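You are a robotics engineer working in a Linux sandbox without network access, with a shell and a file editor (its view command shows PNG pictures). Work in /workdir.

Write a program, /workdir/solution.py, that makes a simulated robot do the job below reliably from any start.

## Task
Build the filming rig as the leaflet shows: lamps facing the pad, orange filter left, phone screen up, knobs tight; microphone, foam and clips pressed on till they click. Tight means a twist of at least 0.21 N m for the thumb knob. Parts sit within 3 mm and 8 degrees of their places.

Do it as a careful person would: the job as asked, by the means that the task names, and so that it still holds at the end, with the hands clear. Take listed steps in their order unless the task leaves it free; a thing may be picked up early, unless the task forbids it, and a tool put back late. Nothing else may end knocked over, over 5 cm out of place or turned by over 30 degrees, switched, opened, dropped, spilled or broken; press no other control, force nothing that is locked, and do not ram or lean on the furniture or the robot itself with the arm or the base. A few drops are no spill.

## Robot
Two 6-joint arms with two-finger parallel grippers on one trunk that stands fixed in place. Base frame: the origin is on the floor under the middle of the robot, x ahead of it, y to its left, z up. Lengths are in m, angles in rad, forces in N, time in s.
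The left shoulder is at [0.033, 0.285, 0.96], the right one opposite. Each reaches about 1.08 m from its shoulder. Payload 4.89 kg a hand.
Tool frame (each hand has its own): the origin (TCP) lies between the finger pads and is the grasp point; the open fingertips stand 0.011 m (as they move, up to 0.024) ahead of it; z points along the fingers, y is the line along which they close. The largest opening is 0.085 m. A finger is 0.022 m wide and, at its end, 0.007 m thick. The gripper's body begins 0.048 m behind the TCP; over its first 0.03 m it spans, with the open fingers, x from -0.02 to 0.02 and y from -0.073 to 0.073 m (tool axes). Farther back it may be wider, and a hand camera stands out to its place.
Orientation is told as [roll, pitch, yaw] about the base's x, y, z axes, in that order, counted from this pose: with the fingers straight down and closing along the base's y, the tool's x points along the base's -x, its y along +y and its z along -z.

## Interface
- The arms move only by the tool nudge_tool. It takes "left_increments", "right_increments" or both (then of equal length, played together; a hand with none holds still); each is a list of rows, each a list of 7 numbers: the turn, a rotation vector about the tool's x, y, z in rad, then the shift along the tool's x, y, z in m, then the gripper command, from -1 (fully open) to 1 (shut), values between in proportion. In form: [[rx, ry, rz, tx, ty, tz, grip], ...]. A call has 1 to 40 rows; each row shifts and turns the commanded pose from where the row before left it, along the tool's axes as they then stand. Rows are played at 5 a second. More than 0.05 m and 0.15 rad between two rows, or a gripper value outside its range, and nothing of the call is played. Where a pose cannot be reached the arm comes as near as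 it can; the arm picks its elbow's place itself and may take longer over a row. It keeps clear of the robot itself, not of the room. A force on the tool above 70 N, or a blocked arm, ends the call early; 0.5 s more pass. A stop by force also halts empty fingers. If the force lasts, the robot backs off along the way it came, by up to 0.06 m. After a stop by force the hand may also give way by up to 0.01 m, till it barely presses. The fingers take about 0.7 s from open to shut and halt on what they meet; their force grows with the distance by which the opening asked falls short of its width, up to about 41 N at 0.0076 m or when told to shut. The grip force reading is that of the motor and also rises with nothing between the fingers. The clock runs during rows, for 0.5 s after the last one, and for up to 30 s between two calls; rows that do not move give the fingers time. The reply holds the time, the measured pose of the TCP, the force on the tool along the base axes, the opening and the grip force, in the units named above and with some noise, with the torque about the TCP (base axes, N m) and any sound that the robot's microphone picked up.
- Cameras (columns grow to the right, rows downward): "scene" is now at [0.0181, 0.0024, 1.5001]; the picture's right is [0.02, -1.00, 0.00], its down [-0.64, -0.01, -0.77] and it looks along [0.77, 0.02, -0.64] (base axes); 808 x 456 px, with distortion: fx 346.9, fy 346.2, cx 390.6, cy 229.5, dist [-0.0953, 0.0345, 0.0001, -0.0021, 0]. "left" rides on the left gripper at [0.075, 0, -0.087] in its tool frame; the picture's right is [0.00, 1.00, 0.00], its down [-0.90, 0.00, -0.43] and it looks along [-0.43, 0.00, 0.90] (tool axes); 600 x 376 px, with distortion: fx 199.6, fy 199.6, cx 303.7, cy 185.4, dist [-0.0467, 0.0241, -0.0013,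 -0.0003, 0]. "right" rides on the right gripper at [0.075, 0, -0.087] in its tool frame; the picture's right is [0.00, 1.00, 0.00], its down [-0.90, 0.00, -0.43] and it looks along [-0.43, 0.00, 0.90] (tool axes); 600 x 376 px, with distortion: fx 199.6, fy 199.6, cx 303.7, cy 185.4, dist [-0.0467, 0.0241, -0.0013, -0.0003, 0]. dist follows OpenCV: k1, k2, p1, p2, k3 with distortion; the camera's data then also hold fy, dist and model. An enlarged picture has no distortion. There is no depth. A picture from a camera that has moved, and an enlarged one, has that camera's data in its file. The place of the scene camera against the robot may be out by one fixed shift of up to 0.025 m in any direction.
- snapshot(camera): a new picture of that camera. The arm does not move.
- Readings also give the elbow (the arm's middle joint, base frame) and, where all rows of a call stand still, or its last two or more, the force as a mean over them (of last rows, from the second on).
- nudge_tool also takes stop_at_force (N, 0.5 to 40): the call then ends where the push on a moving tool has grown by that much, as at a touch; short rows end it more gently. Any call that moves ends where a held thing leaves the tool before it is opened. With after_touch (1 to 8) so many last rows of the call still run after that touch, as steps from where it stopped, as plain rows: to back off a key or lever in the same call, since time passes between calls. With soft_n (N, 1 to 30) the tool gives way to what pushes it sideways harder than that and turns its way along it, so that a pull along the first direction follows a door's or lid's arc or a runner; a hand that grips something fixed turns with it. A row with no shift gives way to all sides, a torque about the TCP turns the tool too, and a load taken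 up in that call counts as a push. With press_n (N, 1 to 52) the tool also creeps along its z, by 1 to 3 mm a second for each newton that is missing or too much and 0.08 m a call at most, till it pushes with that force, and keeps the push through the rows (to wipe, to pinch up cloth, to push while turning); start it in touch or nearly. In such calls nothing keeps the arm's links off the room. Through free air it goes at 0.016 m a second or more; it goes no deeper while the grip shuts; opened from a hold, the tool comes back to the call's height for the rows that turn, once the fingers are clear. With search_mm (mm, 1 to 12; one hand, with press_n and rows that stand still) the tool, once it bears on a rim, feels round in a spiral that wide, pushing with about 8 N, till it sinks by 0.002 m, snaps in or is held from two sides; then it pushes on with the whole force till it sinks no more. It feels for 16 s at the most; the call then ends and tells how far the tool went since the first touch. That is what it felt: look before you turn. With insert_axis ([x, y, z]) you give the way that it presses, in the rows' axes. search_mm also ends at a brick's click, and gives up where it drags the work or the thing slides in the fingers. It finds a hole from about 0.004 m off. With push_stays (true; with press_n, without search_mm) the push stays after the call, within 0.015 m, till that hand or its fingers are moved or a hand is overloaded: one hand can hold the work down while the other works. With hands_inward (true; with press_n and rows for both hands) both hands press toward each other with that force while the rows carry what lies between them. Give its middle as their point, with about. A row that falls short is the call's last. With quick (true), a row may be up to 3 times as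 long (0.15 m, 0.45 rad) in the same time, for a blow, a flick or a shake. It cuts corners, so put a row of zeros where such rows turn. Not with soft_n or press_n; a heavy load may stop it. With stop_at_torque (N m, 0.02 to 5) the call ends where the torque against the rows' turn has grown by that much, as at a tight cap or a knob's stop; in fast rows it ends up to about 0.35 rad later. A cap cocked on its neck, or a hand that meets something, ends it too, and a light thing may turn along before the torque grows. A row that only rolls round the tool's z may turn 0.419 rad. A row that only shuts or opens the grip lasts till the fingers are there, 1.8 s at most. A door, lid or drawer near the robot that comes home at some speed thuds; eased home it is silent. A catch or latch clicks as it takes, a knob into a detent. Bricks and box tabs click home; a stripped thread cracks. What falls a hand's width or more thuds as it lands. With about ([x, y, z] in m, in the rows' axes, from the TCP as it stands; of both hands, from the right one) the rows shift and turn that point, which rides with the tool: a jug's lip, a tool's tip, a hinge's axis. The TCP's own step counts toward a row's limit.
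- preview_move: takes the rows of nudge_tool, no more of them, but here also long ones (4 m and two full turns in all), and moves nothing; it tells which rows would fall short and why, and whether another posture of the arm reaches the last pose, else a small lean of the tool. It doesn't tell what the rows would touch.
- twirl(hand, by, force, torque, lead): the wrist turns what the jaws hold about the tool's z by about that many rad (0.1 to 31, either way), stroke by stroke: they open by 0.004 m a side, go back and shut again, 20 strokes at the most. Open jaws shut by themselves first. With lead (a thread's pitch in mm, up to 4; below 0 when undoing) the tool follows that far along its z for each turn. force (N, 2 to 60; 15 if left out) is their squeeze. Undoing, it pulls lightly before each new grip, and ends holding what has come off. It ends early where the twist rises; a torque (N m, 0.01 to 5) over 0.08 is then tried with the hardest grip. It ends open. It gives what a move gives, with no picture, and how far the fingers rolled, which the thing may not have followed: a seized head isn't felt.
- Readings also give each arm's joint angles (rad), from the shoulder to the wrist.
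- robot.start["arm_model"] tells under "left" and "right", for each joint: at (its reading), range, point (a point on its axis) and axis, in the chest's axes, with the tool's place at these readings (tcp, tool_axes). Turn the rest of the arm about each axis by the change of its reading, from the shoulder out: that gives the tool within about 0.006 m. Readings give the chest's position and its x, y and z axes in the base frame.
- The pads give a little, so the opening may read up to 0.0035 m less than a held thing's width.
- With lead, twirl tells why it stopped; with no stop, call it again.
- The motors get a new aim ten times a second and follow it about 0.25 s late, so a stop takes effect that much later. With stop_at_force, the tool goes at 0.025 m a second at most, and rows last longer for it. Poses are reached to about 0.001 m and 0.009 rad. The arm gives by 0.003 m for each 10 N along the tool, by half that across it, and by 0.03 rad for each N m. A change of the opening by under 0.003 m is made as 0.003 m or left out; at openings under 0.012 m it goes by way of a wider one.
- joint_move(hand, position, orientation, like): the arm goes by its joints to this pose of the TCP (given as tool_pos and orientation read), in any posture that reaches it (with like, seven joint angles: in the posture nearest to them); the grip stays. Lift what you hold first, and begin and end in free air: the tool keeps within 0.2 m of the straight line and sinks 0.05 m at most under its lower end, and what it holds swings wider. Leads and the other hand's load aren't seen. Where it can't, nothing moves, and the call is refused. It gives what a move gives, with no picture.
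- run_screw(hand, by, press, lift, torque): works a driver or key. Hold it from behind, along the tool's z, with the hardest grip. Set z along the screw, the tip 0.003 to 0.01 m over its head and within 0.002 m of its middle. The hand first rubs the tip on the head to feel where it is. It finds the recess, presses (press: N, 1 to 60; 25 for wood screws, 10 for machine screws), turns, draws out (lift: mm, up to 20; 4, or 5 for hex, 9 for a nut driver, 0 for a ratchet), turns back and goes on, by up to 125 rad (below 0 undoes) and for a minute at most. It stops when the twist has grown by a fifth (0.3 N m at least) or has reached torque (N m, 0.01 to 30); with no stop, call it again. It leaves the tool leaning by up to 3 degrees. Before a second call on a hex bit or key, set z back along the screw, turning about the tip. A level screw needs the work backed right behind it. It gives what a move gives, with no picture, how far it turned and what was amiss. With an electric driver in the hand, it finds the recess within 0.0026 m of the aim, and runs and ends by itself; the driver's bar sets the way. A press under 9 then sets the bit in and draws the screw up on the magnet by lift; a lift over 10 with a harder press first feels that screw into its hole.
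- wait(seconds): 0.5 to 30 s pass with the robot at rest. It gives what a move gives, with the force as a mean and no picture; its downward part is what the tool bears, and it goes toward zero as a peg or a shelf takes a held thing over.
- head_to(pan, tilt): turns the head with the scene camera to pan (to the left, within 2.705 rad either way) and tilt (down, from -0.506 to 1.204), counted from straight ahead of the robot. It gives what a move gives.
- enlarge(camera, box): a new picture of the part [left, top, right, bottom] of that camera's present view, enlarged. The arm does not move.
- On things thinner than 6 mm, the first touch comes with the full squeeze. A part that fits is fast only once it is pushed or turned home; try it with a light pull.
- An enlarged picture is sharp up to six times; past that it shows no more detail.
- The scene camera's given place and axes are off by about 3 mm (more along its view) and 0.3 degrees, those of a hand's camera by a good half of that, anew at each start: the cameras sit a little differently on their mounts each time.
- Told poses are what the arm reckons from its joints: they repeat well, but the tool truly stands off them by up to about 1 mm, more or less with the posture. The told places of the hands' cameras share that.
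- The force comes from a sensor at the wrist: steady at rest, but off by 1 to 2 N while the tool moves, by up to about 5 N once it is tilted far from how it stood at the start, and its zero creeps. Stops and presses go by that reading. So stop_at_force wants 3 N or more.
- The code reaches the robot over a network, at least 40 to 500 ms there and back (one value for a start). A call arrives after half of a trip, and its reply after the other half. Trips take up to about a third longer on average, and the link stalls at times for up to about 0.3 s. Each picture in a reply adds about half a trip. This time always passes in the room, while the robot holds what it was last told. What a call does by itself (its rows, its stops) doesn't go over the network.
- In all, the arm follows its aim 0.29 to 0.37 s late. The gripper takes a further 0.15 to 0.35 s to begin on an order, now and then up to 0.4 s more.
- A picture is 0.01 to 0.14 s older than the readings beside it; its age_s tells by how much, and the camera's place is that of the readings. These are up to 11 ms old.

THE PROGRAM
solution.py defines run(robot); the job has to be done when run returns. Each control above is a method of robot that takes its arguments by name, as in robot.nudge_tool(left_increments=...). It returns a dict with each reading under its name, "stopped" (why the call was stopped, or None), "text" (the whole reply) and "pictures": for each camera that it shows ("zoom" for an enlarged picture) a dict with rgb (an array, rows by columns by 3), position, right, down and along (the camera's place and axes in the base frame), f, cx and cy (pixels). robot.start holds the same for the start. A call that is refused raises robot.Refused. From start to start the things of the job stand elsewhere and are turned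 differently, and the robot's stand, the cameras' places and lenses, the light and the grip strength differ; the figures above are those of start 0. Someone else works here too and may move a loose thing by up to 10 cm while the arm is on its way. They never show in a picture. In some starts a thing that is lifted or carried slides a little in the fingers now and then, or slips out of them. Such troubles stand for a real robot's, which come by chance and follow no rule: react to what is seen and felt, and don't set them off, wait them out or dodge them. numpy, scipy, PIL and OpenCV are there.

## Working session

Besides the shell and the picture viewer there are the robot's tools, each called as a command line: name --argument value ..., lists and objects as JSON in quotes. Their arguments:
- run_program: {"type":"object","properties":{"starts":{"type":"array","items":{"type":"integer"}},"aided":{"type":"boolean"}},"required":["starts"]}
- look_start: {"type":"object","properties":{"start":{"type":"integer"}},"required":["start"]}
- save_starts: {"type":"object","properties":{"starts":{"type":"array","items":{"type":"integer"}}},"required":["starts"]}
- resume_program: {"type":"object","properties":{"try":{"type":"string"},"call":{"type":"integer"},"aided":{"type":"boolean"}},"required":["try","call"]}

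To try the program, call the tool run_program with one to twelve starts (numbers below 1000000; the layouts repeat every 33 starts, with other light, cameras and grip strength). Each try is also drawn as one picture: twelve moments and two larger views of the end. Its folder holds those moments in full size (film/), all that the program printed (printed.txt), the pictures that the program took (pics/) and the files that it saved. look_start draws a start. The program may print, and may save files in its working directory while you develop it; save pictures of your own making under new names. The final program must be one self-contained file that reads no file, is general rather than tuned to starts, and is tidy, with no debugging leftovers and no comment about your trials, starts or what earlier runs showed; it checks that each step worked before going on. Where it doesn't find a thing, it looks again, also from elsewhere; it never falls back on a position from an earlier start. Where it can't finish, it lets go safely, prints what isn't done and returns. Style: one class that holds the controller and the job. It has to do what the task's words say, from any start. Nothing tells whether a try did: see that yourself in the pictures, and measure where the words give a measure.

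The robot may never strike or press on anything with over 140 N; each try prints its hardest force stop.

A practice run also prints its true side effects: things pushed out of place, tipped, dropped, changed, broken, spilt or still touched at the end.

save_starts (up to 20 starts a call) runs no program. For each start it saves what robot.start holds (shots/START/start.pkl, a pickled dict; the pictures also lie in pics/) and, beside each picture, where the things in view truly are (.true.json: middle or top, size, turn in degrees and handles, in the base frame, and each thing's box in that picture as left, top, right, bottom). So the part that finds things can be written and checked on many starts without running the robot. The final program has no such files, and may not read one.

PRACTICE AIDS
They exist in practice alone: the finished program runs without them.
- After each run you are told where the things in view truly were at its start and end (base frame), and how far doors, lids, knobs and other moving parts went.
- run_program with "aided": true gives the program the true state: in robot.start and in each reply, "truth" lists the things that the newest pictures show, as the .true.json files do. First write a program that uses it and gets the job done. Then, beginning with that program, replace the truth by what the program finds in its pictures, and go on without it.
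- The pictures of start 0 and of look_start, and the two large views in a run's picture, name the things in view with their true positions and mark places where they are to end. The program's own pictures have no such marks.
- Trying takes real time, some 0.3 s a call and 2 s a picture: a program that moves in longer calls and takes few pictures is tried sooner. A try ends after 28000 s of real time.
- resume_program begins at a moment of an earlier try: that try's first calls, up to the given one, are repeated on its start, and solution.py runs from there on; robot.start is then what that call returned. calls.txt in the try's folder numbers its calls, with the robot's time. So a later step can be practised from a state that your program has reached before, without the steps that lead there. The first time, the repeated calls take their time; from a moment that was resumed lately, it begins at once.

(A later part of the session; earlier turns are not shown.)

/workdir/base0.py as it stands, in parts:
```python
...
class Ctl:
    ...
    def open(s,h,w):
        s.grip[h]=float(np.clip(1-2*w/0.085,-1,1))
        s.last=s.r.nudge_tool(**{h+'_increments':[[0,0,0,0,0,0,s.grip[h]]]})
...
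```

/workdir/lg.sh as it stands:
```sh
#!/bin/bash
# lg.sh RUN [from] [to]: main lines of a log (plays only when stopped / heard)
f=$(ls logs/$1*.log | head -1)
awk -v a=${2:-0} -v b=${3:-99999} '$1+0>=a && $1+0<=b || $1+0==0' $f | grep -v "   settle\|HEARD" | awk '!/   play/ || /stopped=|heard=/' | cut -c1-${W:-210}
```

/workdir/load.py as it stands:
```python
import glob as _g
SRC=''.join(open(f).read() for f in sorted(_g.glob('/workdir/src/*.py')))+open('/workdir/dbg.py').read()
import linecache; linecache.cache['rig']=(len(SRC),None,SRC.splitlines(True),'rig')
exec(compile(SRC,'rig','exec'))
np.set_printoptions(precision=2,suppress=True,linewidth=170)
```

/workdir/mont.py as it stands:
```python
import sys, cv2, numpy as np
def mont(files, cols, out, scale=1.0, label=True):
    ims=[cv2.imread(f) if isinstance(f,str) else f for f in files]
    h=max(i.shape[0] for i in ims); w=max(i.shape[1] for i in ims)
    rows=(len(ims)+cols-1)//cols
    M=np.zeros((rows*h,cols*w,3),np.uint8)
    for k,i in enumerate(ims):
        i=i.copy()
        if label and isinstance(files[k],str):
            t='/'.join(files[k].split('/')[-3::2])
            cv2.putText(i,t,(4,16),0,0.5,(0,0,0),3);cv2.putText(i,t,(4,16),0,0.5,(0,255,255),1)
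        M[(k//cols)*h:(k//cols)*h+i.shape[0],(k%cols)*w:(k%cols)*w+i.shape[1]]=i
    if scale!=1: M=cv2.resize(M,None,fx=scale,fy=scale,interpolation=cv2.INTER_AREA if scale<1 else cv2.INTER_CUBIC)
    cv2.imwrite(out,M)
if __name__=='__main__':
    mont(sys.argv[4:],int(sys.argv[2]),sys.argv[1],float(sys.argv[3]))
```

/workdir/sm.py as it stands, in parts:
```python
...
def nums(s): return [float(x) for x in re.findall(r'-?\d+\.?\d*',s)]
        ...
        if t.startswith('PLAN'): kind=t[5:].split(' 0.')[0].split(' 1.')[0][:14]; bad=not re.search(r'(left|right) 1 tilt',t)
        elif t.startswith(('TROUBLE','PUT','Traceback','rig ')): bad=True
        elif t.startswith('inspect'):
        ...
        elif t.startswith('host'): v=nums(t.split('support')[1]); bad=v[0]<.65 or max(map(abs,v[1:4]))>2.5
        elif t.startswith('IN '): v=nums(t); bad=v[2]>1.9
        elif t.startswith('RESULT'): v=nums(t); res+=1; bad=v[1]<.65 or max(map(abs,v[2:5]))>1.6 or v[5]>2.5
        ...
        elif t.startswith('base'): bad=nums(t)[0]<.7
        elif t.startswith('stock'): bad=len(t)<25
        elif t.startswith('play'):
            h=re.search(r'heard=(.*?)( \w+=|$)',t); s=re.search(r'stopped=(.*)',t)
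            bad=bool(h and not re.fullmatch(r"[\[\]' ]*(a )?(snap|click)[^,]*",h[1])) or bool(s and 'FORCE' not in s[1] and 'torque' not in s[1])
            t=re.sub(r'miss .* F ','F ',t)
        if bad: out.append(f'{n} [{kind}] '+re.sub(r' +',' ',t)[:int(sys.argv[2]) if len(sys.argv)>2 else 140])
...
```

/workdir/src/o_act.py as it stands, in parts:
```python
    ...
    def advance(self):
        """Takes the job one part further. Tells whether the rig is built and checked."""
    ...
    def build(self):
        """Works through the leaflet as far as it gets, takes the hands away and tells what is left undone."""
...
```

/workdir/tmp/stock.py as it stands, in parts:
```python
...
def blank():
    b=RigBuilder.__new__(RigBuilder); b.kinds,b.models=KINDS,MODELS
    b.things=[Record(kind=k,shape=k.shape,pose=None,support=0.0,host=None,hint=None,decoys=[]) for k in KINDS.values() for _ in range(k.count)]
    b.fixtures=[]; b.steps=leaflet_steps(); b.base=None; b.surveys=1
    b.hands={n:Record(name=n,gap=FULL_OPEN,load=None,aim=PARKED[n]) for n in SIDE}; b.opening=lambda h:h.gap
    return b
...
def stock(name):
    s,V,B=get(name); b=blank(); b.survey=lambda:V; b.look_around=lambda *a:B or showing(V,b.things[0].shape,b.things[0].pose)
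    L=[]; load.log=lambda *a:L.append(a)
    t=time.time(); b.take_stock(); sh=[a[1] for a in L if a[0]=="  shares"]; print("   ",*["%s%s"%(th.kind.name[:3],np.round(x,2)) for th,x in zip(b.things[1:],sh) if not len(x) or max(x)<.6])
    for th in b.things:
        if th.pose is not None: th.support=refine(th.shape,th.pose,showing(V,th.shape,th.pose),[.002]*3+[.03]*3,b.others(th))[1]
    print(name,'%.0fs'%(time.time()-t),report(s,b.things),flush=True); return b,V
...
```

```bash
cd /workdir; python - <<'E'
s=open('tmp/stock.py').read()
s=s.replace("hint=None,decoys=[])","hint=None,misses=[],clicked=False)").replace("b.surveys=1","b.surveys=1; b.decoys=[]; b.mishaps=0")
s=s.replace('''sh=[a[1] for a in L if a[0]=="  shares"]; print("   ",*["%s%s"%(th.kind.name[:3],np.round(x,2)) for th,x in zip(b.things[1:],sh) if not len(x) or max(x)<.6])''','''print("   ",*["%s:%s"%(a[1][:3],a[2]) for a in L if a[0]=="  recheck"],*["%s%s"%(n[1][:3],np.round(a[1],2)) for a,n in zip(L,L[1:]) if a[0]=="  shares" and (not len(a[1]) or max(a[1])<.6)])''')
open('tmp/stock.py','w').write(s)
E
cd tmp; (OMP_NUM_THREADS=1 python stock.py s0 s11 s29 021_start3 & OMP_NUM_THREADS=1 python stock.py s26 s7 s19 s23; wait) 2>&1 | cut -c1-330
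```

```text
    ora:0.75 0.35 blu:0.97 0.61 upr:0.93 0.58 upr:0.88 0.51 mic:0.88 0.55 ora[0.56 0.35]
s26 28s clip ?(820 -174 0.90), knob ?(869 -52 0.90)
    ora:0.93 0.53 blu:0.85 0.46 upr:0.91 0.65 upr:0.88 0.54 mic:0.90 0.64 lam[0.57]
s0 28s clip ?(883 -199 0.96), clip 0.72 [!! e4 tilt 175/148 dy -1], knob ?(815 -125 0.86)
    ora:0.94 0.43 blu:0.76 0.43 upr:0.90 0.55 upr:0.90 0.55 mic:0.81 0.50
s7 25s clip ?(865 -236 0.88), knob ?(728 -169 0.88)
    ora:0.79 0.33 blu:0.68 0.35 upr:0.81 0.45 upr:0.89 0.51 mic:0.89 0.58 ora[0.54 0.19] blu[0.56 0.4 ] lam[0.49]
s11 26s bridge 0.78 [!! e3 tilt 180/10 dy -0], clip ?(829 -187 0.95), knob ?(715 -113 0.65)
    ora:0.89 0.48 blu:0.78 0.44 upr:0.94 0.59 upr:0.94 0.48 mic:0.93 0.61
s19 23s clip ?(895 -194 0.97), knob ?(818 -21 0.93)
    ora:0.78 0.30 blu:0.71 0.37 upr:0.83 0.48 upr:0.92 0.57 mic:0.90 0.62 ora[0.51 0.01] blu[0.58 0.4 ] lam[0.47] kno[0.49]
s29 25s bridge 0.76 [!! e7 tilt 180/10 dy -0], clip ?(675 -112 0.82), foam 0.94 [!! e13 tilt 21/157 dy 0], knob ?(803 -105 0.70)
    ora:0.83 0.37 blu:0.71 0.38 upr:0.88 0.53 upr:0.89 0.56 mic:0.91 0.61 ora[0.58 0.13] blu[0.59 0.42] lam[0.52] kno[0.51]
s23 25s clip ?(824 -202 0.80), knob ?(761 -137 0.64)
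    ora:0.90 0.37 blu:0.71 0.39 upr:0.87 0.56 upr:0.88 0.52 mic:0.86 0.56 ora[0.58] blu[0.6  0.41]
021_start3 26s clip ?(638 -331 0.86), lamp 0.69 [!! e8 tilt 0/0 dy 0], knob ?(725 -190 0.84)
```

```bash
cd /workdir; rm -f stopat
python - <<'E'
s=open('sm.py').read()
s=s.replace("elif t.startswith('IN '): v=nums(t); bad=v[2]>1.9","elif t.startswith('IN '): v=nums(t); bad=v[0]>(4.9 if kind[:4] in('micr','foam') or 'cli' in kind else 1.9) and (kind[:4]!='foam' or 'searched' in t); t=t.split(' r [')[0]")
s=s.replace("and 'torque' not in s[1])","and 'torque' not in s[1] and 'it sank' not in s[1])").replace("t=re.sub(r'miss .* F ','F ',t)","t=re.sub(r'{.*} miss .* F ','F ',t)")
s=s.replace("elif t.startswith('stock'): bad=len(t)<25","elif t.startswith('stock'): bad=len(t)<25 or int(n)>45")
s=s.replace("'Traceback','rig '","'Traceback'")
open('sm.py','w').write(s)
E
```

```text
(no output)
```

run_program --starts '[0,3,7,11,26,29]'

```text
start 0: the program ran to its end; ended at 2034 s after 829 calls; force stops 0; side effects: none; picture: runs/022_start0/film.png
truly, at the start (base frame, m): rig base middle [0.824, 0.054, 0.76], turned -90.0 degrees; linen stage pad middle [0.934, 0.349, 0.754], turned -3.0 degrees; shoe lamp middle [0.675, 0.228, 0.772], turned 144.0 degrees; lamp battery middle [0.69, 0.316, 0.767], turned 59.0 degrees; orange lamp filter middle [0.795, 0.348, 0.774], turned -91.0 degrees; rig upright middle [0.949, 0.261, 0.834], turned -91.0 degrees; shoe lamp middle [0.722, -0.174, 0.772], turned 73.0 degrees; lamp battery middle [0.844, -0.424, 0.745], turned 82.0 degrees; blue lamp filter middle [0.795, -0.23, 0.774], turned -90.0 degrees; rig upright middle [0.95, -0.145, 0.834], turned -90.0 degrees; phone bridge middle [0.831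, 0.462, 0.764], turned -1.0 degrees; phone middle [0.78, -0.335, 0.76], turned 0.0 degrees; microphone middle [0.94, -0.335, 0.792], turned -90.0 degrees; foam windshield middle [0.94, -0.245, 0.765], turned -90.0 degrees; thumb knob middle [0.748, 0.266, 0.757], turned -173.0 degrees; phone clip middle [0.811, 0.206, 0.752], turned 79.0 degrees
truly, at the end (base frame, m): rig base middle [0.824, 0.055, 0.76], turned -90.0 degrees; linen stage pad middle [0.815, 0.054, 0.756], turned 90.0 degrees; shoe lamp middle [0.774, 0.14, 0.774], turned -90.0 degrees; lamp battery middle [0.775, 0.147, 0.794], turned 90.0 degrees; orange lamp filter middle [0.774, 0.128, 0.788], turned 90.0 degrees; rig upright middle [0.856, 0.164, 0.836], turned 179.0 degrees; shoe lamp middle [0.772, -0.03, 0.774], turned 91.0 degrees; lamp battery middle [0.772, -0.036, 0.794], turned 91.0 degrees; blue lamp filter middle [0.771, -0.018, 0.788], turned -89.0 degrees; rig upright middle [0.855, -0.055, 0.836], turned -91.0 degrees; phone bridge middle [0.857, 0.054, 0.907], turned -90.0 degrees; phone middle [0.857, 0.054, 0.913], turned 90.0 degrees; microphone middle [0.888, -0.001, 0.794], turned 34.0 degrees; foam windshield middle [0.888, -0.001, 0.837], turned -133.0 degrees; thumb knob middle [0.857, 0.164, 0.918], turned 94.0 degrees; phone clip middle [0.857, 0.094, 0.913], turned -90.0 degrees
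The rig is built.

start 3: the program ran to its end; ended at 4125 s after 1311 calls; force stops 0; side effects: none; picture: runs/022_start3/film.png
truly, at the start (base frame, m): rig base middle [0.752, 0.018, 0.76], turned -12.0 degrees; linen stage pad middle [0.891, 0.298, 0.754], turned -87.0 degrees; shoe lamp middle [0.652, 0.191, 0.772], turned 136.0 degrees; lamp battery middle [0.614, 0.328, 0.745], turned -132.0 degrees; orange lamp filter middle [0.769, 0.279, 0.774], turned -89.0 degrees; rig upright middle [0.925, 0.197, 0.834], turned -89.0 degrees; shoe lamp middle [0.636, -0.18, 0.772], turned 136.0 degrees; lamp battery middle [0.668, -0.445, 0.759], turned 99.0 degrees; blue lamp filter middle [0.745, -0.28, 0.774], turned -90.0 degrees; rig upright middle [0.9, -0.195, 0.834], turned -90.0 degrees; phone bridge middle [0.764, 0.389, 0.761], turned -174.0 degrees; phone middle [0.73, -0.385, 0.76], turned 0.0 degrees; microphone middle [0.89, -0.385, 0.792], turned -90.0 degrees; foam windshield middle [0.895, -0.334, 0.765], turned 180.0 degrees; thumb knob middle [0.768, 0.165, 0.757], turned -10.0 degrees; phone clip middle [0.845, 0.2, 0.757], turned 1.0 degrees
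truly, at the end (base frame, m): rig base middle [0.753, 0.018, 0.76], turned -12.0 degrees; linen stage pad middle [0.751, 0.009, 0.756], turned 168.0 degrees; shoe lamp middle [0.66, -0.014, 0.774], turned -12.0 degrees; lamp battery middle [0.654, -0.012, 0.794], turned 168.0 degrees; orange lamp filter middle [0.672, -0.016, 0.788], turned 168.0 degrees; rig upright middle [0.866, 0.026, 0.836], turned -103.0 degrees; shoe lamp middle [0.825, -0.05, 0.774], turned 169.0 degrees; lamp battery middle [0.832, -0.052, 0.794], turned 169.0 degrees; blue lamp filter middle [0.814, -0.048, 0.788], turned 169.0 degrees; rig upright middle [0.651, 0.07, 0.836], turned 167.0 degrees; phone bridge middle [0.759, 0.049, 0.906], turned 168.0 degrees; phone middle [0.758, 0.049, 0.912], turned -12.0 degrees; microphone middle [0.819, 0.07, 0.794], turned -141.0 degrees; foam windshield middle [0.819, 0.07, 0.837], turned 61.0 degrees; thumb knob middle [0.651, 0.07, 0.917], turned -34.0 degrees; phone clip middle [0.798, 0.041, 0.913], turned -12.0 degrees
Not done, as it is not where it was: microphone, foam, right lamp, right battery, blue filter, phone.

start 7: the program ran to its end; ended at 1901 s after 823 calls; force stops 0; side effects: none; picture: runs/022_start7/film.png
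truly, at the start (base frame, m): rig base middle [0.781, -0.012, 0.76], turned -169.0 degrees; linen stage pad middle [0.869, 0.326, 0.754], turned -91.0 degrees; shoe lamp middle [0.61, 0.166, 0.76], turned 128.0 degrees; lamp battery middle [0.729, 0.147, 0.753], turned -176.0 degrees; orange lamp filter middle [0.756, 0.314, 0.774], turned -87.0 degrees; rig upright middle [0.915, 0.236, 0.834], turned -87.0 degrees; shoe lamp middle [0.587, -0.224, 0.756], turned 18.0 degrees; lamp battery middle [0.851, -0.459, 0.745], turned 95.0 degrees; blue lamp filter middle [0.745, -0.28, 0.774], turned -90.0 degrees; rig upright middle [0.9, -0.195, 0.834], turned -90.0 degrees; phone bridge middle [0.864, 0.425, 0.754], turned -4.0 degrees; phone middle [0.73, -0.385, 0.76], turned 0.0 degrees; microphone middle [0.89, -0.385, 0.792], turned -90.0 degrees; foam windshield middle [0.881, -0.335, 0.765], turned -29.0 degrees; thumb knob middle [0.665, 0.262, 0.757], turned 150.0 degrees; phone clip middle [0.788, 0.224, 0.757], turned -133.0 degrees
truly, at the end (base frame, m): rig base middle [0.781, -0.012, 0.76], turned -169.0 degrees; linen stage pad middle [0.78, -0.002, 0.756], turned 11.0 degrees; shoe lamp middle [0.855, 0.055, 0.774], turned -169.0 degrees; lamp battery middle [0.861, 0.056, 0.794], turned -169.0 degrees; orange lamp filter middle [0.843, 0.053, 0.788], turned 11.0 degrees; rig upright middle [0.679, -0.062, 0.836], turned 100.0 degrees; shoe lamp middle [0.688, 0.021, 0.774], turned 11.0 degrees; lamp battery middle [0.682, 0.02, 0.794], turned -169.0 degrees; blue lamp filter middle [0.699, 0.024, 0.788], turned -169.0 degrees; phone bridge middle [0.787, -0.04, 0.906], turned -169.0 degrees; phone middle [0.787, -0.04, 0.912], turned 11.0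 degrees; microphone middle [0.74, -0.085, 0.794], turned 83.0 degrees; foam windshield middle [0.74, -0.085, 0.837], turned 176.0 degrees; thumb knob middle [0.895, -0.019, 0.917], turned 41.0 degrees; phone clip middle [0.747, -0.048, 0.913], turned 11.0 degrees; thumb knob middle [0.679, -0.062, 0.917], turned -7.0 degrees
The rig is built.

start 11: the program ran to its end; ended at 2552 s after 974 calls; force stops 0; side effects: none; picture: runs/022_start11/film.png
truly, at the start (base frame, m): rig base middle [0.758, 0.042, 0.76], turned 9.0 degrees; linen stage pad middle [0.87, 0.382, 0.754], turned -85.0 degrees; shoe lamp middle [0.62, 0.168, 0.756], turned 56.0 degrees; lamp battery middle [0.686, 0.196, 0.745], turned -162.0 degrees; orange lamp filter middle [0.748, 0.359, 0.774], turned -87.0 degrees; rig upright middle [0.907, 0.282, 0.834], turned -87.0 degrees; shoe lamp middle [0.69, -0.177, 0.772], turned 93.0 degrees; lamp battery middle [0.614, -0.395, 0.759], turned -29.0 degrees; blue lamp filter middle [0.745, -0.23, 0.774], turned -90.0 degrees; rig upright middle [0.9, -0.145, 0.834], turned -90.0 degrees; phone bridge middle [0.839, 0.464, 0.761], turned -10.0 degrees; phone middle [0.73, -0.335, 0.76], turned 0.0 degrees; microphone middle [0.89, -0.335, 0.792], turned -90.0 degrees; foam windshield middle [0.843, -0.373, 0.765], turned 172.0 degrees; thumb knob middle [0.771, 0.252, 0.757], turned -142.0 degrees; phone clip middle [0.857, 0.263, 0.753], turned -154.0 degrees
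truly, at the end (base frame, m): rig base middle [0.758, 0.042, 0.76], turned 9.0 degrees; linen stage pad middle [0.759, 0.032, 0.756], turned -171.0 degrees; shoe lamp middle [0.85, 0.006, 0.774], turned -172.0 degrees; lamp battery middle [0.856, 0.007, 0.794], turned 8.0 degrees; orange lamp filter middle [0.695, -0.019, 0.788], turned -171.0 degrees; rig upright middle [0.862, 0.089, 0.836], turned -172.0 degrees; shoe lamp middle [0.683, -0.02, 0.774], turned 9.0 degrees; lamp battery middle [0.677, -0.022, 0.794], turned 9.0 degrees; blue lamp filter middle [0.838, 0.004, 0.788], turned 8.0 degrees; rig upright middle [0.645, 0.054, 0.836], turned -82.0 degrees; phone bridge middle [0.754, 0.072, 0.906], turned 10.0 degrees; phone middle [0.762, 0.024, 0.767], turned 8.0 degrees; microphone middle [0.802, 0.114, 0.794], turned 124.0 degrees; foam windshield middle [0.802, 0.114, 0.837], turned 72.0 degrees; thumb knob middle [0.862, 0.089, 0.917], turned 15.0 degrees; phone clip middle [0.857, 0.263, 0.753], turned -154.0 degrees
Not done, as no grip serves: phone, left clip, right clip.

start 26: the program ran to its end; ended at 1901 s after 664 calls; force stops 0; side effects: none; picture: runs/022_start26/film.png
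truly, at the start (base frame, m): rig base middle [0.911, 0.163, 0.76], turned -86.0 degrees; linen stage pad middle [0.968, 0.467, 0.754], turned -88.0 degrees; shoe lamp middle [0.753, 0.417, 0.772], turned 49.0 degrees; lamp battery middle [0.787, 0.29, 0.745], turned 5.0 degrees; orange lamp filter middle [0.845, 0.45, 0.774], turned -90.0 degrees; rig upright middle [1.0, 0.365, 0.834], turned -90.0 degrees; shoe lamp middle [0.782, -0.08, 0.772], turned -141.0 degrees; lamp battery middle [0.693, -0.173, 0.745], turned -5.0 degrees; blue lamp filter middle [0.845, -0.13, 0.774], turned -90.0 degrees; rig upright middle [1.0, -0.045, 0.834], turned -90.0 degrees; phone bridge middle [0.948, 0.578, 0.754], turned -34.0 degrees; phone middle [0.83, -0.235, 0.76], turned 0.0 degrees; microphone middle [0.99, -0.235, 0.792], turned -90.0 degrees; foam windshield middle [0.952, -0.324, 0.755], turned -11.0 degrees; thumb knob middle [0.865, 0.396, 0.757], turned 111.0 degrees; phone clip middle [0.951, 0.399, 0.757], turned -91.0 degrees
truly, at the end (base frame, m): rig base middle [0.911, 0.163, 0.76], turned -86.0 degrees; linen stage pad middle [0.9, 0.162, 0.756], turned -86.0 degrees; shoe lamp middle [0.855, 0.243, 0.774], turned -86.0 degrees; lamp battery middle [0.855, 0.25, 0.794], turned -86.0 degrees; orange lamp filter middle [0.795, 0.366, 0.75], turned 177.0 degrees; rig upright middle [1.0, 0.365, 0.834], turned -90.0 degrees; shoe lamp middle [0.867, 0.074, 0.774], turned 94.0 degrees; lamp battery middle [0.867, 0.068, 0.794], turned -86.0 degrees; blue lamp filter middle [0.866, 0.086, 0.788], turned -86.0 degrees; rig upright middle [1.0, -0.045, 0.834], turned -90.0 degrees; phone bridge middle [0.948, 0.578, 0.754], turned -34.0 degrees; phone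 middle [0.83, -0.235, 0.76], turned 0.0 degrees; microphone middle [0.978, 0.112, 0.794], turned -136.0 degrees; foam windshield middle [0.978, 0.112, 0.837], turned 129.0 degrees; thumb knob middle [0.737, 0.278, 0.749], turned 106.0 degrees; phone clip middle [0.951, 0.399, 0.757], turned -91.0 degrees
Not done, as no grip serves: orange filter, left upright, right upright, bridge, left knob, right knob, phone, left clip, right clip.

start 29: the program ran to its end; ended at 1175 s after 395 calls; force stops 0; side effects: rig foam on the floor; picture: runs/022_start29/film.png
truly, at the start (base frame, m): rig base middle [0.777, 0.043, 0.76], turned 4.0 degrees; linen stage pad middle [0.867, 0.374, 0.754], turned -84.0 degrees; shoe lamp middle [0.668, 0.291, 0.772], turned -64.0 degrees; lamp battery middle [0.661, 0.391, 0.767], turned -175.0 degrees; orange lamp filter middle [0.746, 0.347, 0.774], turned -85.0 degrees; rig upright middle [0.907, 0.275, 0.834], turned -85.0 degrees; shoe lamp middle [0.661, -0.199, 0.772], turned -90.0 degrees; lamp battery middle [0.692, -0.28, 0.767], turned -130.0 degrees; blue lamp filter middle [0.751, -0.242, 0.774], turned -87.0 degrees; rig upright middle [0.901, -0.149, 0.834], turned -87.0 degrees; phone bridge middle [0.854, 0.457, 0.761], turned -15.0 degrees; phone middle [0.741, -0.348, 0.76], turned 3.0 degrees; microphone middle [0.901, -0.339, 0.792], turned -87.0 degrees; foam windshield middle [0.916, -0.454, 0.757], turned -128.0 degrees; thumb knob middle [0.738, 0.296, 0.757], turned 117.0 degrees; phone clip middle [0.798, 0.239, 0.757], turned 113.0 degrees
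truly, at the end (base frame, m): rig base middle [0.777, 0.043, 0.76], turned 4.0 degrees; linen stage pad middle [0.778, 0.034, 0.756], turned -177.0 degrees; shoe lamp middle [0.668, 0.291, 0.772], turned -64.0 degrees; lamp battery middle [0.661, 0.391, 0.767], turned -175.0 degrees; orange lamp filter middle [0.746, 0.347, 0.774], turned -85.0 degrees; rig upright middle [0.907, 0.275, 0.834], turned -85.0 degrees; shoe lamp middle [0.661, -0.199, 0.772], turned -90.0 degrees; lamp battery middle [0.692, -0.28, 0.767], turned -130.0 degrees; blue lamp filter middle [0.751, -0.242, 0.774], turned -87.0 degrees; rig upright middle [0.901, -0.149, 0.834], turned -87.0 degrees; phone bridge middle [0.854, 0.457, 0.761], turned -15.0 degrees; phone middle [0.741, -0.348, 0.76], turned 3.0 degrees; microphone middle [0.828, 0.111, 0.794], turned 65.0 degrees; foam windshield middle [0.251, 0.107, 0.015], turned -109.0 degrees; thumb knob middle [0.738, 0.296, 0.757], turned 117.0 degrees; phone clip middle [0.798, 0.239, 0.757], turned 113.0 degrees
Not done, as it slipped out of the fingers: foam, left lamp, right lamp, left battery, right battery, orange filter, blue filter, left upright, right upright, bridge, left knob, right knob, phone, left clip, right clip.
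```

```bash
cd /workdir; python sm.py 022_start0 130 20;  python sm.py 022_start7 130 20; python sm.py 022_start29 150 20; python sm.py 022_start26 150 24;  python sm.py 022_start11 150 24
```

```text
== 022_start0 results 47 | 829 2034  1131 cpu 152 | The rig is built.
   75 [microphone] pick microphone right gap 37.8 support 0.92 d [1.2 2.6 0.1] r [-0.2 -0. -0. ]
   87 [microphone] host base 2 support 0.91 d [-2.76 2.56 0.96] r [ 0.14 -0.01 0.26] lean [ 0.01 -0.11]
   89 [microphone] hold [0.98 0.91 0.94 0.94 0.98 0.89] d [ 1.6 -0.3 -2.8] r [ 0. -0.2 0. ] open 18.0
   93 [microphone] IN short 16.0 off [-0.9 -0.8 16. ]
   112 [foam] play right 1 F [-0.2 -0.1 -0.3] open 25.7 stopped=stopped in row 1 (right hand): the held thing left the tool; the commanded pose 
   225 [right battery] pick battery right gap 46.7 support 0.04 d [-1. 0.7 0. ] r [ 0. -0. 0.1]
   225 [right battery] TROUBLE it is not where it was
   260 [right battery] RESULT pad 2 0.92 [0.65 0.14 2.25] 0.1 deg
   260 [right battery] RESULT left lamp 2 0.82 [0.09 0.24 1.65] 0.8 deg
   260 [right battery] RESULT right lamp 2 0.87 [0.51 1.43 2.6 ] 0.3 deg
   267 [right battery] RESULT left battery 2 0.95 [ 0.93 -1.01 -1.74] 0.7 deg
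   267 [right battery] stock orange filter at [795. 347. 774.] up [0. 0. 1.] low 748.0 d [0. 0. 0.] r [0. 0. 0.]
   267 [right battery] stock blue filter at [ 792. -229. 774.] up [ 0. -0. 1.] low 748.0 d [0. 0. 0.] r [0. 0. 0.]
   267 [right battery] stock battery at [ 768. -449. 749.] up [ 0.99 -0.04 0.13] low 740.3 d [-76.6 -27.4 3. ] r [-6.6 -2.1 9.4]
   267 [right battery] stock knob at [749. 265. 757.] up [ 0. -0. 1.] low 748.0 d [0. 0. 0.] r [0. 0. 0.]
   280 [right battery ] hold [0.93 0.59 0.84 0.93 0.79 0.67] d [0. 0.7 3.9] r [-2.5 0.9 0.3] open 26.9
   289 [right battery ] IN short 22.1 off [ 0.2 -0.1 22.1]
   293 [right battery ] RESULT right battery 1 1.00 [-1.76 -2.71 0.43] 2.5 deg
   348 [orange filter] hold [0.99 0.78 0.99 0.99 0.86 0.81] d [ 0.7 0.8 -0.3] r [-2.1 1. 0.2] open 35.2
   372 [right upright] pick upright right gap 39.7 support 0.95 d [ 1.9 -2.7 0.1] r [0.3 0.2 0.2]
   ... 18 more
== 022_start7 results 35 | 823 1901  1096 cpu 105 | The rig is built.
   94 [microphone] IN short 13.9 off [ 0.5 1.1 13.9]
   113 [foam] play right 1 F [ 0.6 -0.4 0.3] open 26.0 stopped=stopped in row 1 (right hand): the held thing left the tool; the commanded pose i
   236 [right battery] hold [0.94 0.82 0.94 0.94 0.93 0.64] d [-1.2 0. 0.8] r [-0.4 3. 0.2] open 26.8
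   271 [orange filter] IN short 2.0 off [0.4 0.5 2. ]
   274 [orange filter] RESULT orange filter 1 0.86 [ 0.18 -0.4 1.88] 0.3 deg
   396 [bridge] IN short 10.2 off [ 0.1 -0.1 10.2]
   814 [right clip] RESULT microphone 2 0.00 [-0.22 -0.26 -0.24] 0.2 deg
   821 [right clip] RESULT microphone 3 0.60 [ 0.81 -0.23 -0.22] 0.3 deg
   821 [right clip] RESULT phone 2 0.86 [-0.66 -0.04 1.91] 1.1 deg
== 022_start29 results 12 | 395 1174  822 cpu 224 | ue filter, left upright, right upright, bridge, left knob, right knob, phone, left clip, right clip.
   87 [microphone] IN short 13.5 off [-0.9 0.5 13.5]
   118 [foam] play right 27 F [0.4 0.5 2.9] open 25.5 stopped=stopped in row 6 (right hand): the held thing left the tool; the commanded pose is now the measured on
   119 [foam] TROUBLE it slipped in the fingers
   121 [foam] hold [0.76 0.67 0.61 0.76 0.53 0.62] d [ 1.4 0.4 -7.3] r [ 1.6 1.4 -0. ] open 25.8
   141 [foam] PUSHED 28 [ 0.1 1. 18.6]
   147 [foam] PUSHED 34 [-1.8 0.1 20.8]
   153 [foam] PUSHED 40 [-1.5 -0.3 18.9]
   155 [foam] TROUBLE it gives no click
   160 [foam] inspect foam support 0.21 of [0.21 0.41 0.36 0.28 0.23] [0. 0. 0. 0. 0.] d [-0.4 0. -0.4] r [0. 0. 0.] at [829. 111. 834.] up [-0.01 -0.01 1. ] low 81
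   160 [foam] TROUBLE it is not where it was
   196 [foam] stock orange filter at [748. 348. 774.] up [-0. 0. 1.] low 748.0 d [0. 0. 0.] r [0. 0. 0.]
   196 [foam] stock blue filter at [ 749. -242. 774.] up [ 0. -0. 1.] low 748.0 d [0. 0. 0.] r [0. 0. 0.]
   196 [foam] stock foam at [669. 53. 755.] up [1. 0. 0.] low 740.0 
   196 [foam] stock lamp at [ 535. -152. 775.] up [-0.92 0.33 -0.23] low 747.9 d [-134.9 -444. 2.4] r [-15. 140.1 111.3]
   196 [foam] stock knob at [ 801. -104. 750.] up [ 0.03 -0.14 0.99] low 740.1 d [0. 0. 0.] r [0. 0. 0.]
   200 [foam] inspect foam support 0.15 of [0.15 0.86] [0. 0.] d [-0.6 -0.1 0.3] r [0. 0. 0.1] at [668. 52. 755.] up [ 1. 0. -0.] low 740.3
   200 [foam] TROUBLE it is not where it was
   236 [foam] stock orange filter at [748. 348. 774.] up [-0. 0. 1.] low 748.0 d [0. 0. 0.] r [0. 0. 0.]
   236 [foam] stock blue filter at [ 749. -242. 774.] up [ 0. -0. 1.] low 748.0 d [0. 0. 0.] r [0. 0. 0.]
   236 [foam] stock foam at [ 841. -204. 768.] up [-0.03 -0.24 0.97] low 748.1 
   ... 29 more
== 022_start26 results 65 | 664 1900  1079 cpu 318 | ge filter, left upright, right upright, bridge, left knob, right knob, phone, left clip, right clip.
   59 [pad] IN short 3.6 off [-0.5 -0. 3.6]
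   82 [microphone] hold [0.9 0.79 0.86 0.88 0.9 0.83] d [-4. -0. 4.6] r [0.4 3.7 0.2] open 17.9
   170 [left lamp] hold [0.98 0.62 0.62 0.98 0.9 0.63] d [0.8 0. 3.4] r [-0. -8.6 0.1] open 39.9
   184 [left battery 3] PLAN left battery 3.32 left 2 tilt [29.22 60. ] w 26.70
   188 [left battery 3] pick battery left gap 46.7 support 0.83 d [-2.6 2.5 0.4] r [-0.1 -0. -0.5]
   199 [left battery 3] PUT off [ 0.1 -0.1 -0.2] r [-0.2 0.3 -0.1] F [-0.5 -1.8 1.7]
   231 [right battery ] PLAN right battery 3.19 left 2 tilt [44.89 45. ] w 26.70
   245 [right battery ] PUT off [-0.6 0.2 0.4] r [ 0. 0.1 -0. ] F [ 0.2 -1.5 3.2]
   256 [right battery] pick battery left gap 30.8 support 1.00 d [-0.6 2.8 0.1] r [-0. 0.1 -0.1]
   292 [orange filter] hold [0.93 0.77 0.85 0.93 0.76 0.79] d [ 3.8 0. -9.1] r [-0.4 -1.5 -0.1] open 3.0
   296 [orange filter] PUT off [0.3 0.3 9.4] r [ 0. -0.1 0.1] F [0.1 0.1 0.6]
   298 [orange filter] TROUBLE it has to be gripped anew
   302 [orange filter] inspect orange filter support 0.52 of [0.52 0.53 0.37 0.34 0.35 0.59] [0. 0. 0. 0. 0. 0.] d [-0.6 0.5 1.5] r [ 0.1 -1.5 -0.3] at [767. 369. 785.] up [
   302 [orange filter] TROUBLE it is not where it was
   338 [orange filter] base 0.68 d [-1.1 -0.2 0. ] r [ 0. -0. 0.7] at [910. 162. 761.] up [0. 0. 1.] low 741.3
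   338 [orange filter] stock orange filter at [1032. -268. 774.] up [ 0.14 -0.02 0.99] low 748.1 
   343 [orange filter] inspect orange filter support 0.36 of [0.36 0.46 0.34 0.34 0.35 0.34] [0. 0. 0. 0. 0. 0.] d [-1.8 1.2 1.9] r [0.2 0.2 0.3] at [1030. -267. 776.] up [ 
   343 [orange filter] TROUBLE it is not where it was
   378 [orange filter] base 0.68 d [-2.1 -0.6 -0.1] r [-0. 0. -0.1] at [909. 161. 761.] up [0. 0. 1.] low 741.2
   378 [orange filter] stock orange filter at [1029. -201. 780.] up [-0.23 -0.5 0.83] low 749.4 
   378 [orange filter] stock blue filter at [ 846. -134. 774.] up [ 0. -0. 1.] low 748.0 d [0. 0. 0.] r [0. 0. 0.]
   378 [orange filter] stock upright at [1003. 365. 834.] up [-0. -0. 1.] low 748.0 d [0. 0. 0.] r [0. 0. 0.]
   383 [orange filter] TROUBLE no grip serves
   411 [blue filter] inspect orange filter support 0.56 of [0.56 0.56 0.53 0.41 0.41 0.58] [0.1 0. 0.06 0. 0. 0. ] d [ 1.3 -0.1 0.6] r [-0.1 1.2 0.2] at [1034. -202. 782.]
   ... 33 more
== 022_start11 results 64 | 974 2552  1485 cpu 280 | Not done, as no grip serves: phone, left clip, right clip.
   66 [pad] IN short 3.5 off [-0.1 0.6 3.5]
   93 [microphone] IN short 12.9 off [-0.1 -0.9 12.9]
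   194 [right lamp] IN short 17.8 off [-0.7 17.8 3.6]
   198 [right lamp] RESULT right lamp 1 0.68 [-7.51 42.99 5.21] 3.1 deg
   204 [right lamp] RESULT right lamp 3 0.55 [-6.99 44.47 4.45] 3.4 deg
   204 [right lamp] TROUBLE it does not sit in its place
   269 [right battery ] PLAN right battery 3.31 left 2 tilt [44.69 45. ] w 26.70
   283 [right battery ] PUT off [-0.1 0.1 0.4] r [-0. 0.1 0.2] F [1.3 1.1 1.7]
   312 [right battery] RESULT right battery 1 1.00 [-0.53 -0.1 -1.68] 0.4 deg
   425 [left upright] IN short 28.6 off [ 0. 0.2 28.6]
   426 [left upright] IN searched short 27.0 off [ 1.8 1. 27. ]
   439 [left upright] IN short 26.2 off [ 0.4 0.1 26.2]
   440 [left upright] IN searched short 24.4 off [ 0.3 3.1 24.4]
   449 [left upright] IN short 25.1 off [-0. 0.1 25.1]
   450 [left upright] IN searched short 23.5 off [-0. 1.9 23.5]
   457 [left upright] IN short 23.2 off [-0.9 0.3 23.2]
   458 [left upright] IN searched short 21.8 off [ 0.3 0.7 21.8]
   469 [left upright] IN short 22.6 off [ 0.2 0.4 22.6]
   470 [left upright] IN searched short 20.9 off [ 0.6 0.6 20.9]
   473 [left upright] hold [0.92 0.84 0.84 0.92 0.74 0.89] d [-0.5 -0.2 -4.9] r [ 0.3 -1.9 -0. ] open 20.0
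   478 [left upright] IN short 26.1 off [-0. -0.4 26.1]
   479 [left upright] IN searched short 24.9 off [-0.2 1.3 24.9]
   484 [left upright] PUT off [-0.5 0.4 -1.7] r [0.1 0.1 0.1] F [0.1 0.3 2.5]
   486 [left upright] TROUBLE it does not go in
   ... 37 more
```

```bash
cd /workdir; W=190 ./lg.sh 022_start29 112 140; python mont.py tmp/m.png 4 0.62 runs/022_start29/ov/01[12]*_hold0.jpg runs/022_start29/ov/013*_hold0.jpg runs/022_start29/ov/0160_inspect0.jpg runs/022_start29/ov/0200_inspect*.jpg runs/022_start29/ov/01[23]*host0.jpg; grep -v "RESULT\|stock\|recheck\|shares\|play\|settle" logs/022_start29.log | awk '$1>200' | cut -c1-150
```

```text
   0     0 ==== checkpoint base real 5 cpu 5
 113   324   peek spread 0.46
 113   324 host microphone 2 support 0.98 d [0.36 1.38 0.56] r [-0.02  0.01 -0.  ] lean [-0.09 -0.06]
 115   326 hold [0.98 0.98] d [-0.  -0.  -0.3] r [-0.1  0.1 -0. ] open 25.8
 118   332    play right 27 {'stop_at_force': 6} miss [-0.1  0.4 25.4] [-0.2  0.1 -0. ] F [0.4 0.5 2.9] open 25.5 stopped=stopped in row 6 (right hand): the held thing left the tool; the com
 119   334 TROUBLE it slipped in the fingers
 119   334 ==== checkpoint foam real 263 cpu 47
 121   336 hold [0.76 0.67 0.61 0.76 0.53 0.62] d [ 1.4  0.4 -7.3] r [ 1.6  1.4 -0. ] open 25.8
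 126   353   peek spread 0.44
 126   353 host microphone 2 support 0.96 d [-0.54 -0.87 -0.24] r [-0.09  0.03 -0.01] lean [-0.06  0.02]
 128   356 hold [0.87 0.8  0.75 0.61 0.69 0.66] d [ 0.1  0.1 -0.2] r [0.1 0.  0. ] open 25.8
 131   366    play right 27 {'stop_at_force': 6} miss [ 0.7 -0.2  4.2] [ 0.2  0.1 -0.1] F [0.3 0.5 0.1] open 25.5 stopped=stopped in row 25 (right hand): FORCE
 131   366 IN short -3.8 off [-0.7  0.  -3.8] r [-0.1 -0.1 -0.1] F [0.3 0.5 0.1]
 133   373    play right 19 {'stop_at_force': 24} miss [ 1.5 -0.2 15.8] [ 0.4 -0.7 -0.2] F [0.5 0.2 3.1] open 17.9 stopped=stopped in row 19 (right hand): FORCE
 133   373 PUSHED 24 [0.5 0.2 3.1]
 140   397    play right 18 {'stop_at_force': 5} miss [ 0.2 -0.1  4.2] [ 0.3 -0.2  0.1] F [-0.2  0.3  1.2] open 17.9 stopped=stopped in row 16 (right hand): FORCE
 232   666 rig [0.67 0.62] d [ 2.   1.  -1.8] r [-0.   0.2 -0. ]
 236   681 base 0.81 d [-2.1 -0.9 -0.1] r [ 0.  -0.  -0.3] at [777.  43. 761.] up [0. 0. 1.] low 741.1
 241   716 inspect foam support 0.58 of [0.58 0.72 0.63 0.59 0.59] [0. 0. 0. 0. 0.] d [-0.4 -1.   1.3] r [ 0.3 -0.1  0. ] at [ 840. -205.  769.] up [-
 241   716 TROUBLE it is not where it was
 241   716 ==== checkpoint foam real 550 cpu 115
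 250   743 TROUBLE the arm was held up on its way
 250   743 ==== checkpoint foam real 565 cpu 115
 251   746    HEARD ['heard: thud']
 281   808 rig [0.64 0.6 ] d [ 1.7  0.6 -1.3] r [-0.   0.2 -0.1]
 285   826 base 0.77 d [0.  0.7 0.1] r [ 0.   0.  -0.1] at [778.  45. 762.] up [0. 0. 1.] low 741.3
 289   847 inspect foam support 0.33 of [0.33 0.39 0.52 0.47 0.47 0.37] [0. 0. 0. 0. 0. 0.] d [ 0.4  3.8 -1. ] r [-0.1  0.   0.1] at [533.  21. 762.] 
 289   847 TROUBLE it is not where it was
 289   847 ==== checkpoint foam real 632 cpu 145
 321   923 rig [0.83 0.79] d [ 0.5 -1.5 -1.4] r [-0.   0.2 -0.1]
 325   938 base 0.84 d [-1.5 -0.7 -0.1] r [-0.  -0.   0.3] at [777.  43. 761.] up [ 0. -0.  1.] low 741.0
 329   963 inspect foam support 0.57 of [0.57 0.3  0.51 0.42 0.48 0.49] [0.38 0.2  0.36 0.31 0.33 0.34] d [ 1.1  1.1 -0.9] r [0.2 0.9 0.3] at [931. 43
 329   963 PLAN foam 3.28 left 2 tilt [10.03 10.  ] w 30.00
 333   992 pick foam left gap 50.0 support 0.44 d [ 0.2 -3.8 -0.1] r [-0.  0. -0.]
 340  1005 hold [0.64 0.5  0.49 0.46 0.52 0.56 0.49 0.48 0.51 0.53] d [0.7 0.1 0.9] r [ 0.   0.1 -0.1] open 24.7
 341  1008 TROUBLE it slipped out of the fingers
 341  1008 ==== checkpoint foam real 723 cpu 182
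 373  1082 rig [0.77 0.72] d [ 1.   0.5 -0.7] r [-0.   0.2 -0.2]
 377  1104 base 0.75 d [-2.  -0.5 -0.1] r [ 0.  -0.   0.2] at [777.  43. 762.] up [0. 0. 1.] low 741.5
 381  1135 inspect foam support 0.51 of [0.41 0.44 0.41 0.4  0.41 0.51] [0.22 0.32 0.26 0.3  0.3  0.35] d [ 6.6 -2.3  1.9] r [ 39.8 -51.1 -76.1] at [9
 381  1135 PLAN foam 1.52 left 1 tilt [31.69 60.02] w 30.00
 384  1149 pick foam left gap 50.0 support 0.56 d [-0.6 -3.4 -0. ] r [ 0.  -0.  -0.1]
 392  1164 hold [0.65 0.48 0.47 0.61 0.45 0.65] d [ 0.8 -0.   2.5] r [-1.4 -1.8 -0.1] open 24.3
 393  1167 TROUBLE it slipped out of the fingers
 395  1174 ==== checkpoint end real 822 cpu 224[ WARN:0@0.046] global loadsave.cpp:275 findDecoder imread_('runs/022_start29/ov/013*_hold0.jpg'): can't open/read file: check file path/integrity
Traceback (most recent call last):
  File "/workdir/mont.py", line 16, in <module>
    mont(sys.argv[4:],int(sys.argv[2]),sys.argv[1],float(sys.argv[3]))
    ~~~~^^^^^^^^^^^^^^^^^^^^^^^^^^^^^^^^^^^^^^^^^^^^^^^^^^^^^^^^^^^^^^
  File "/workdir/mont.py", line 4, in mont
    h=max(i.shape[0] for i in ims); w=max(i.shape[1] for i in ims)
  File "/workdir/mont.py", line 4, in <genexpr>
    h=max(i.shape[0] for i in ims); w=max(i.shape[1] for i in ims)
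          ^^^^^^^
AttributeError: 'NoneType' object has no attribute 'shape'
```

View /workdir/tmp/m.png

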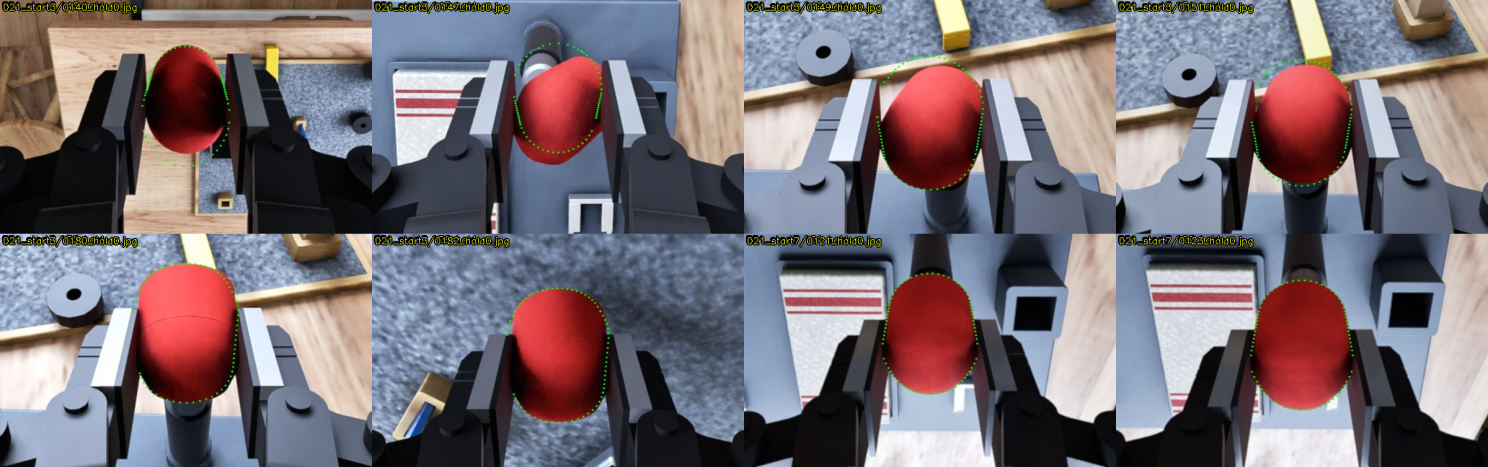

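```bash
cd /workdir; W=200 ./lg.sh 022_start29 132 156 | grep -v settle | cut -c1-170; W=200 ./lg.sh 022_start29 248 252; python mont.py tmp/m.png 4 0.62 runs/022_start29/ov/01[012]*_hold0.jpg runs/022_start29/ov/0160_inspect0.jpg runs/022_start29/ov/0200_inspect*.jpg runs/022_start29/ov/0241_inspect0.jpg
```

```text
   0     0 ==== checkpoint base real 5 cpu 5
 133   373    play right 19 {'stop_at_force': 24} miss [ 1.5 -0.2 15.8] [ 0.4 -0.7 -0.2] F [0.5 0.2 3.1] open 17.9 stopped=stopped in row 19 (right hand): FORCE
 133   373 PUSHED 24 [0.5 0.2 3.1]
 140   397    play right 18 {'stop_at_force': 5} miss [ 0.2 -0.1  4.2] [ 0.3 -0.2  0.1] F [-0.2  0.3  1.2] open 17.9 stopped=stopped in row 16 (right hand): FORCE
 141   402 PUSHED 28 [ 0.1  1.  18.6]
 147   420 PUSHED 34 [-1.8  0.1 20.8]
 153   439 PUSHED 40 [-1.5 -0.3 18.9]
 155   444 TROUBLE it gives no click
 155   444 ==== checkpoint foam real 329 cpu 48
   0     0 ==== checkpoint base real 5 cpu 5
 250   743    play right 16 {} miss [-0.8  7.2 -0. ] [ 0.6 -0.4 -0. ] F [ 0.4 -0.6 -0.7] open 0.0 stopped=stopped in row 14 (right hand): the held thing left the tool; the commanded pose is now the me
 250   743 TROUBLE the arm was held up on its way
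 250   743 ==== checkpoint foam real 565 cpu 115
 251   746    play right 9 {} miss [-0.  -0.1  0.7] [ 0.  -0.1 -0.3] F [-0.1 -0.7 -0.7] open 0.0 heard=thud
```

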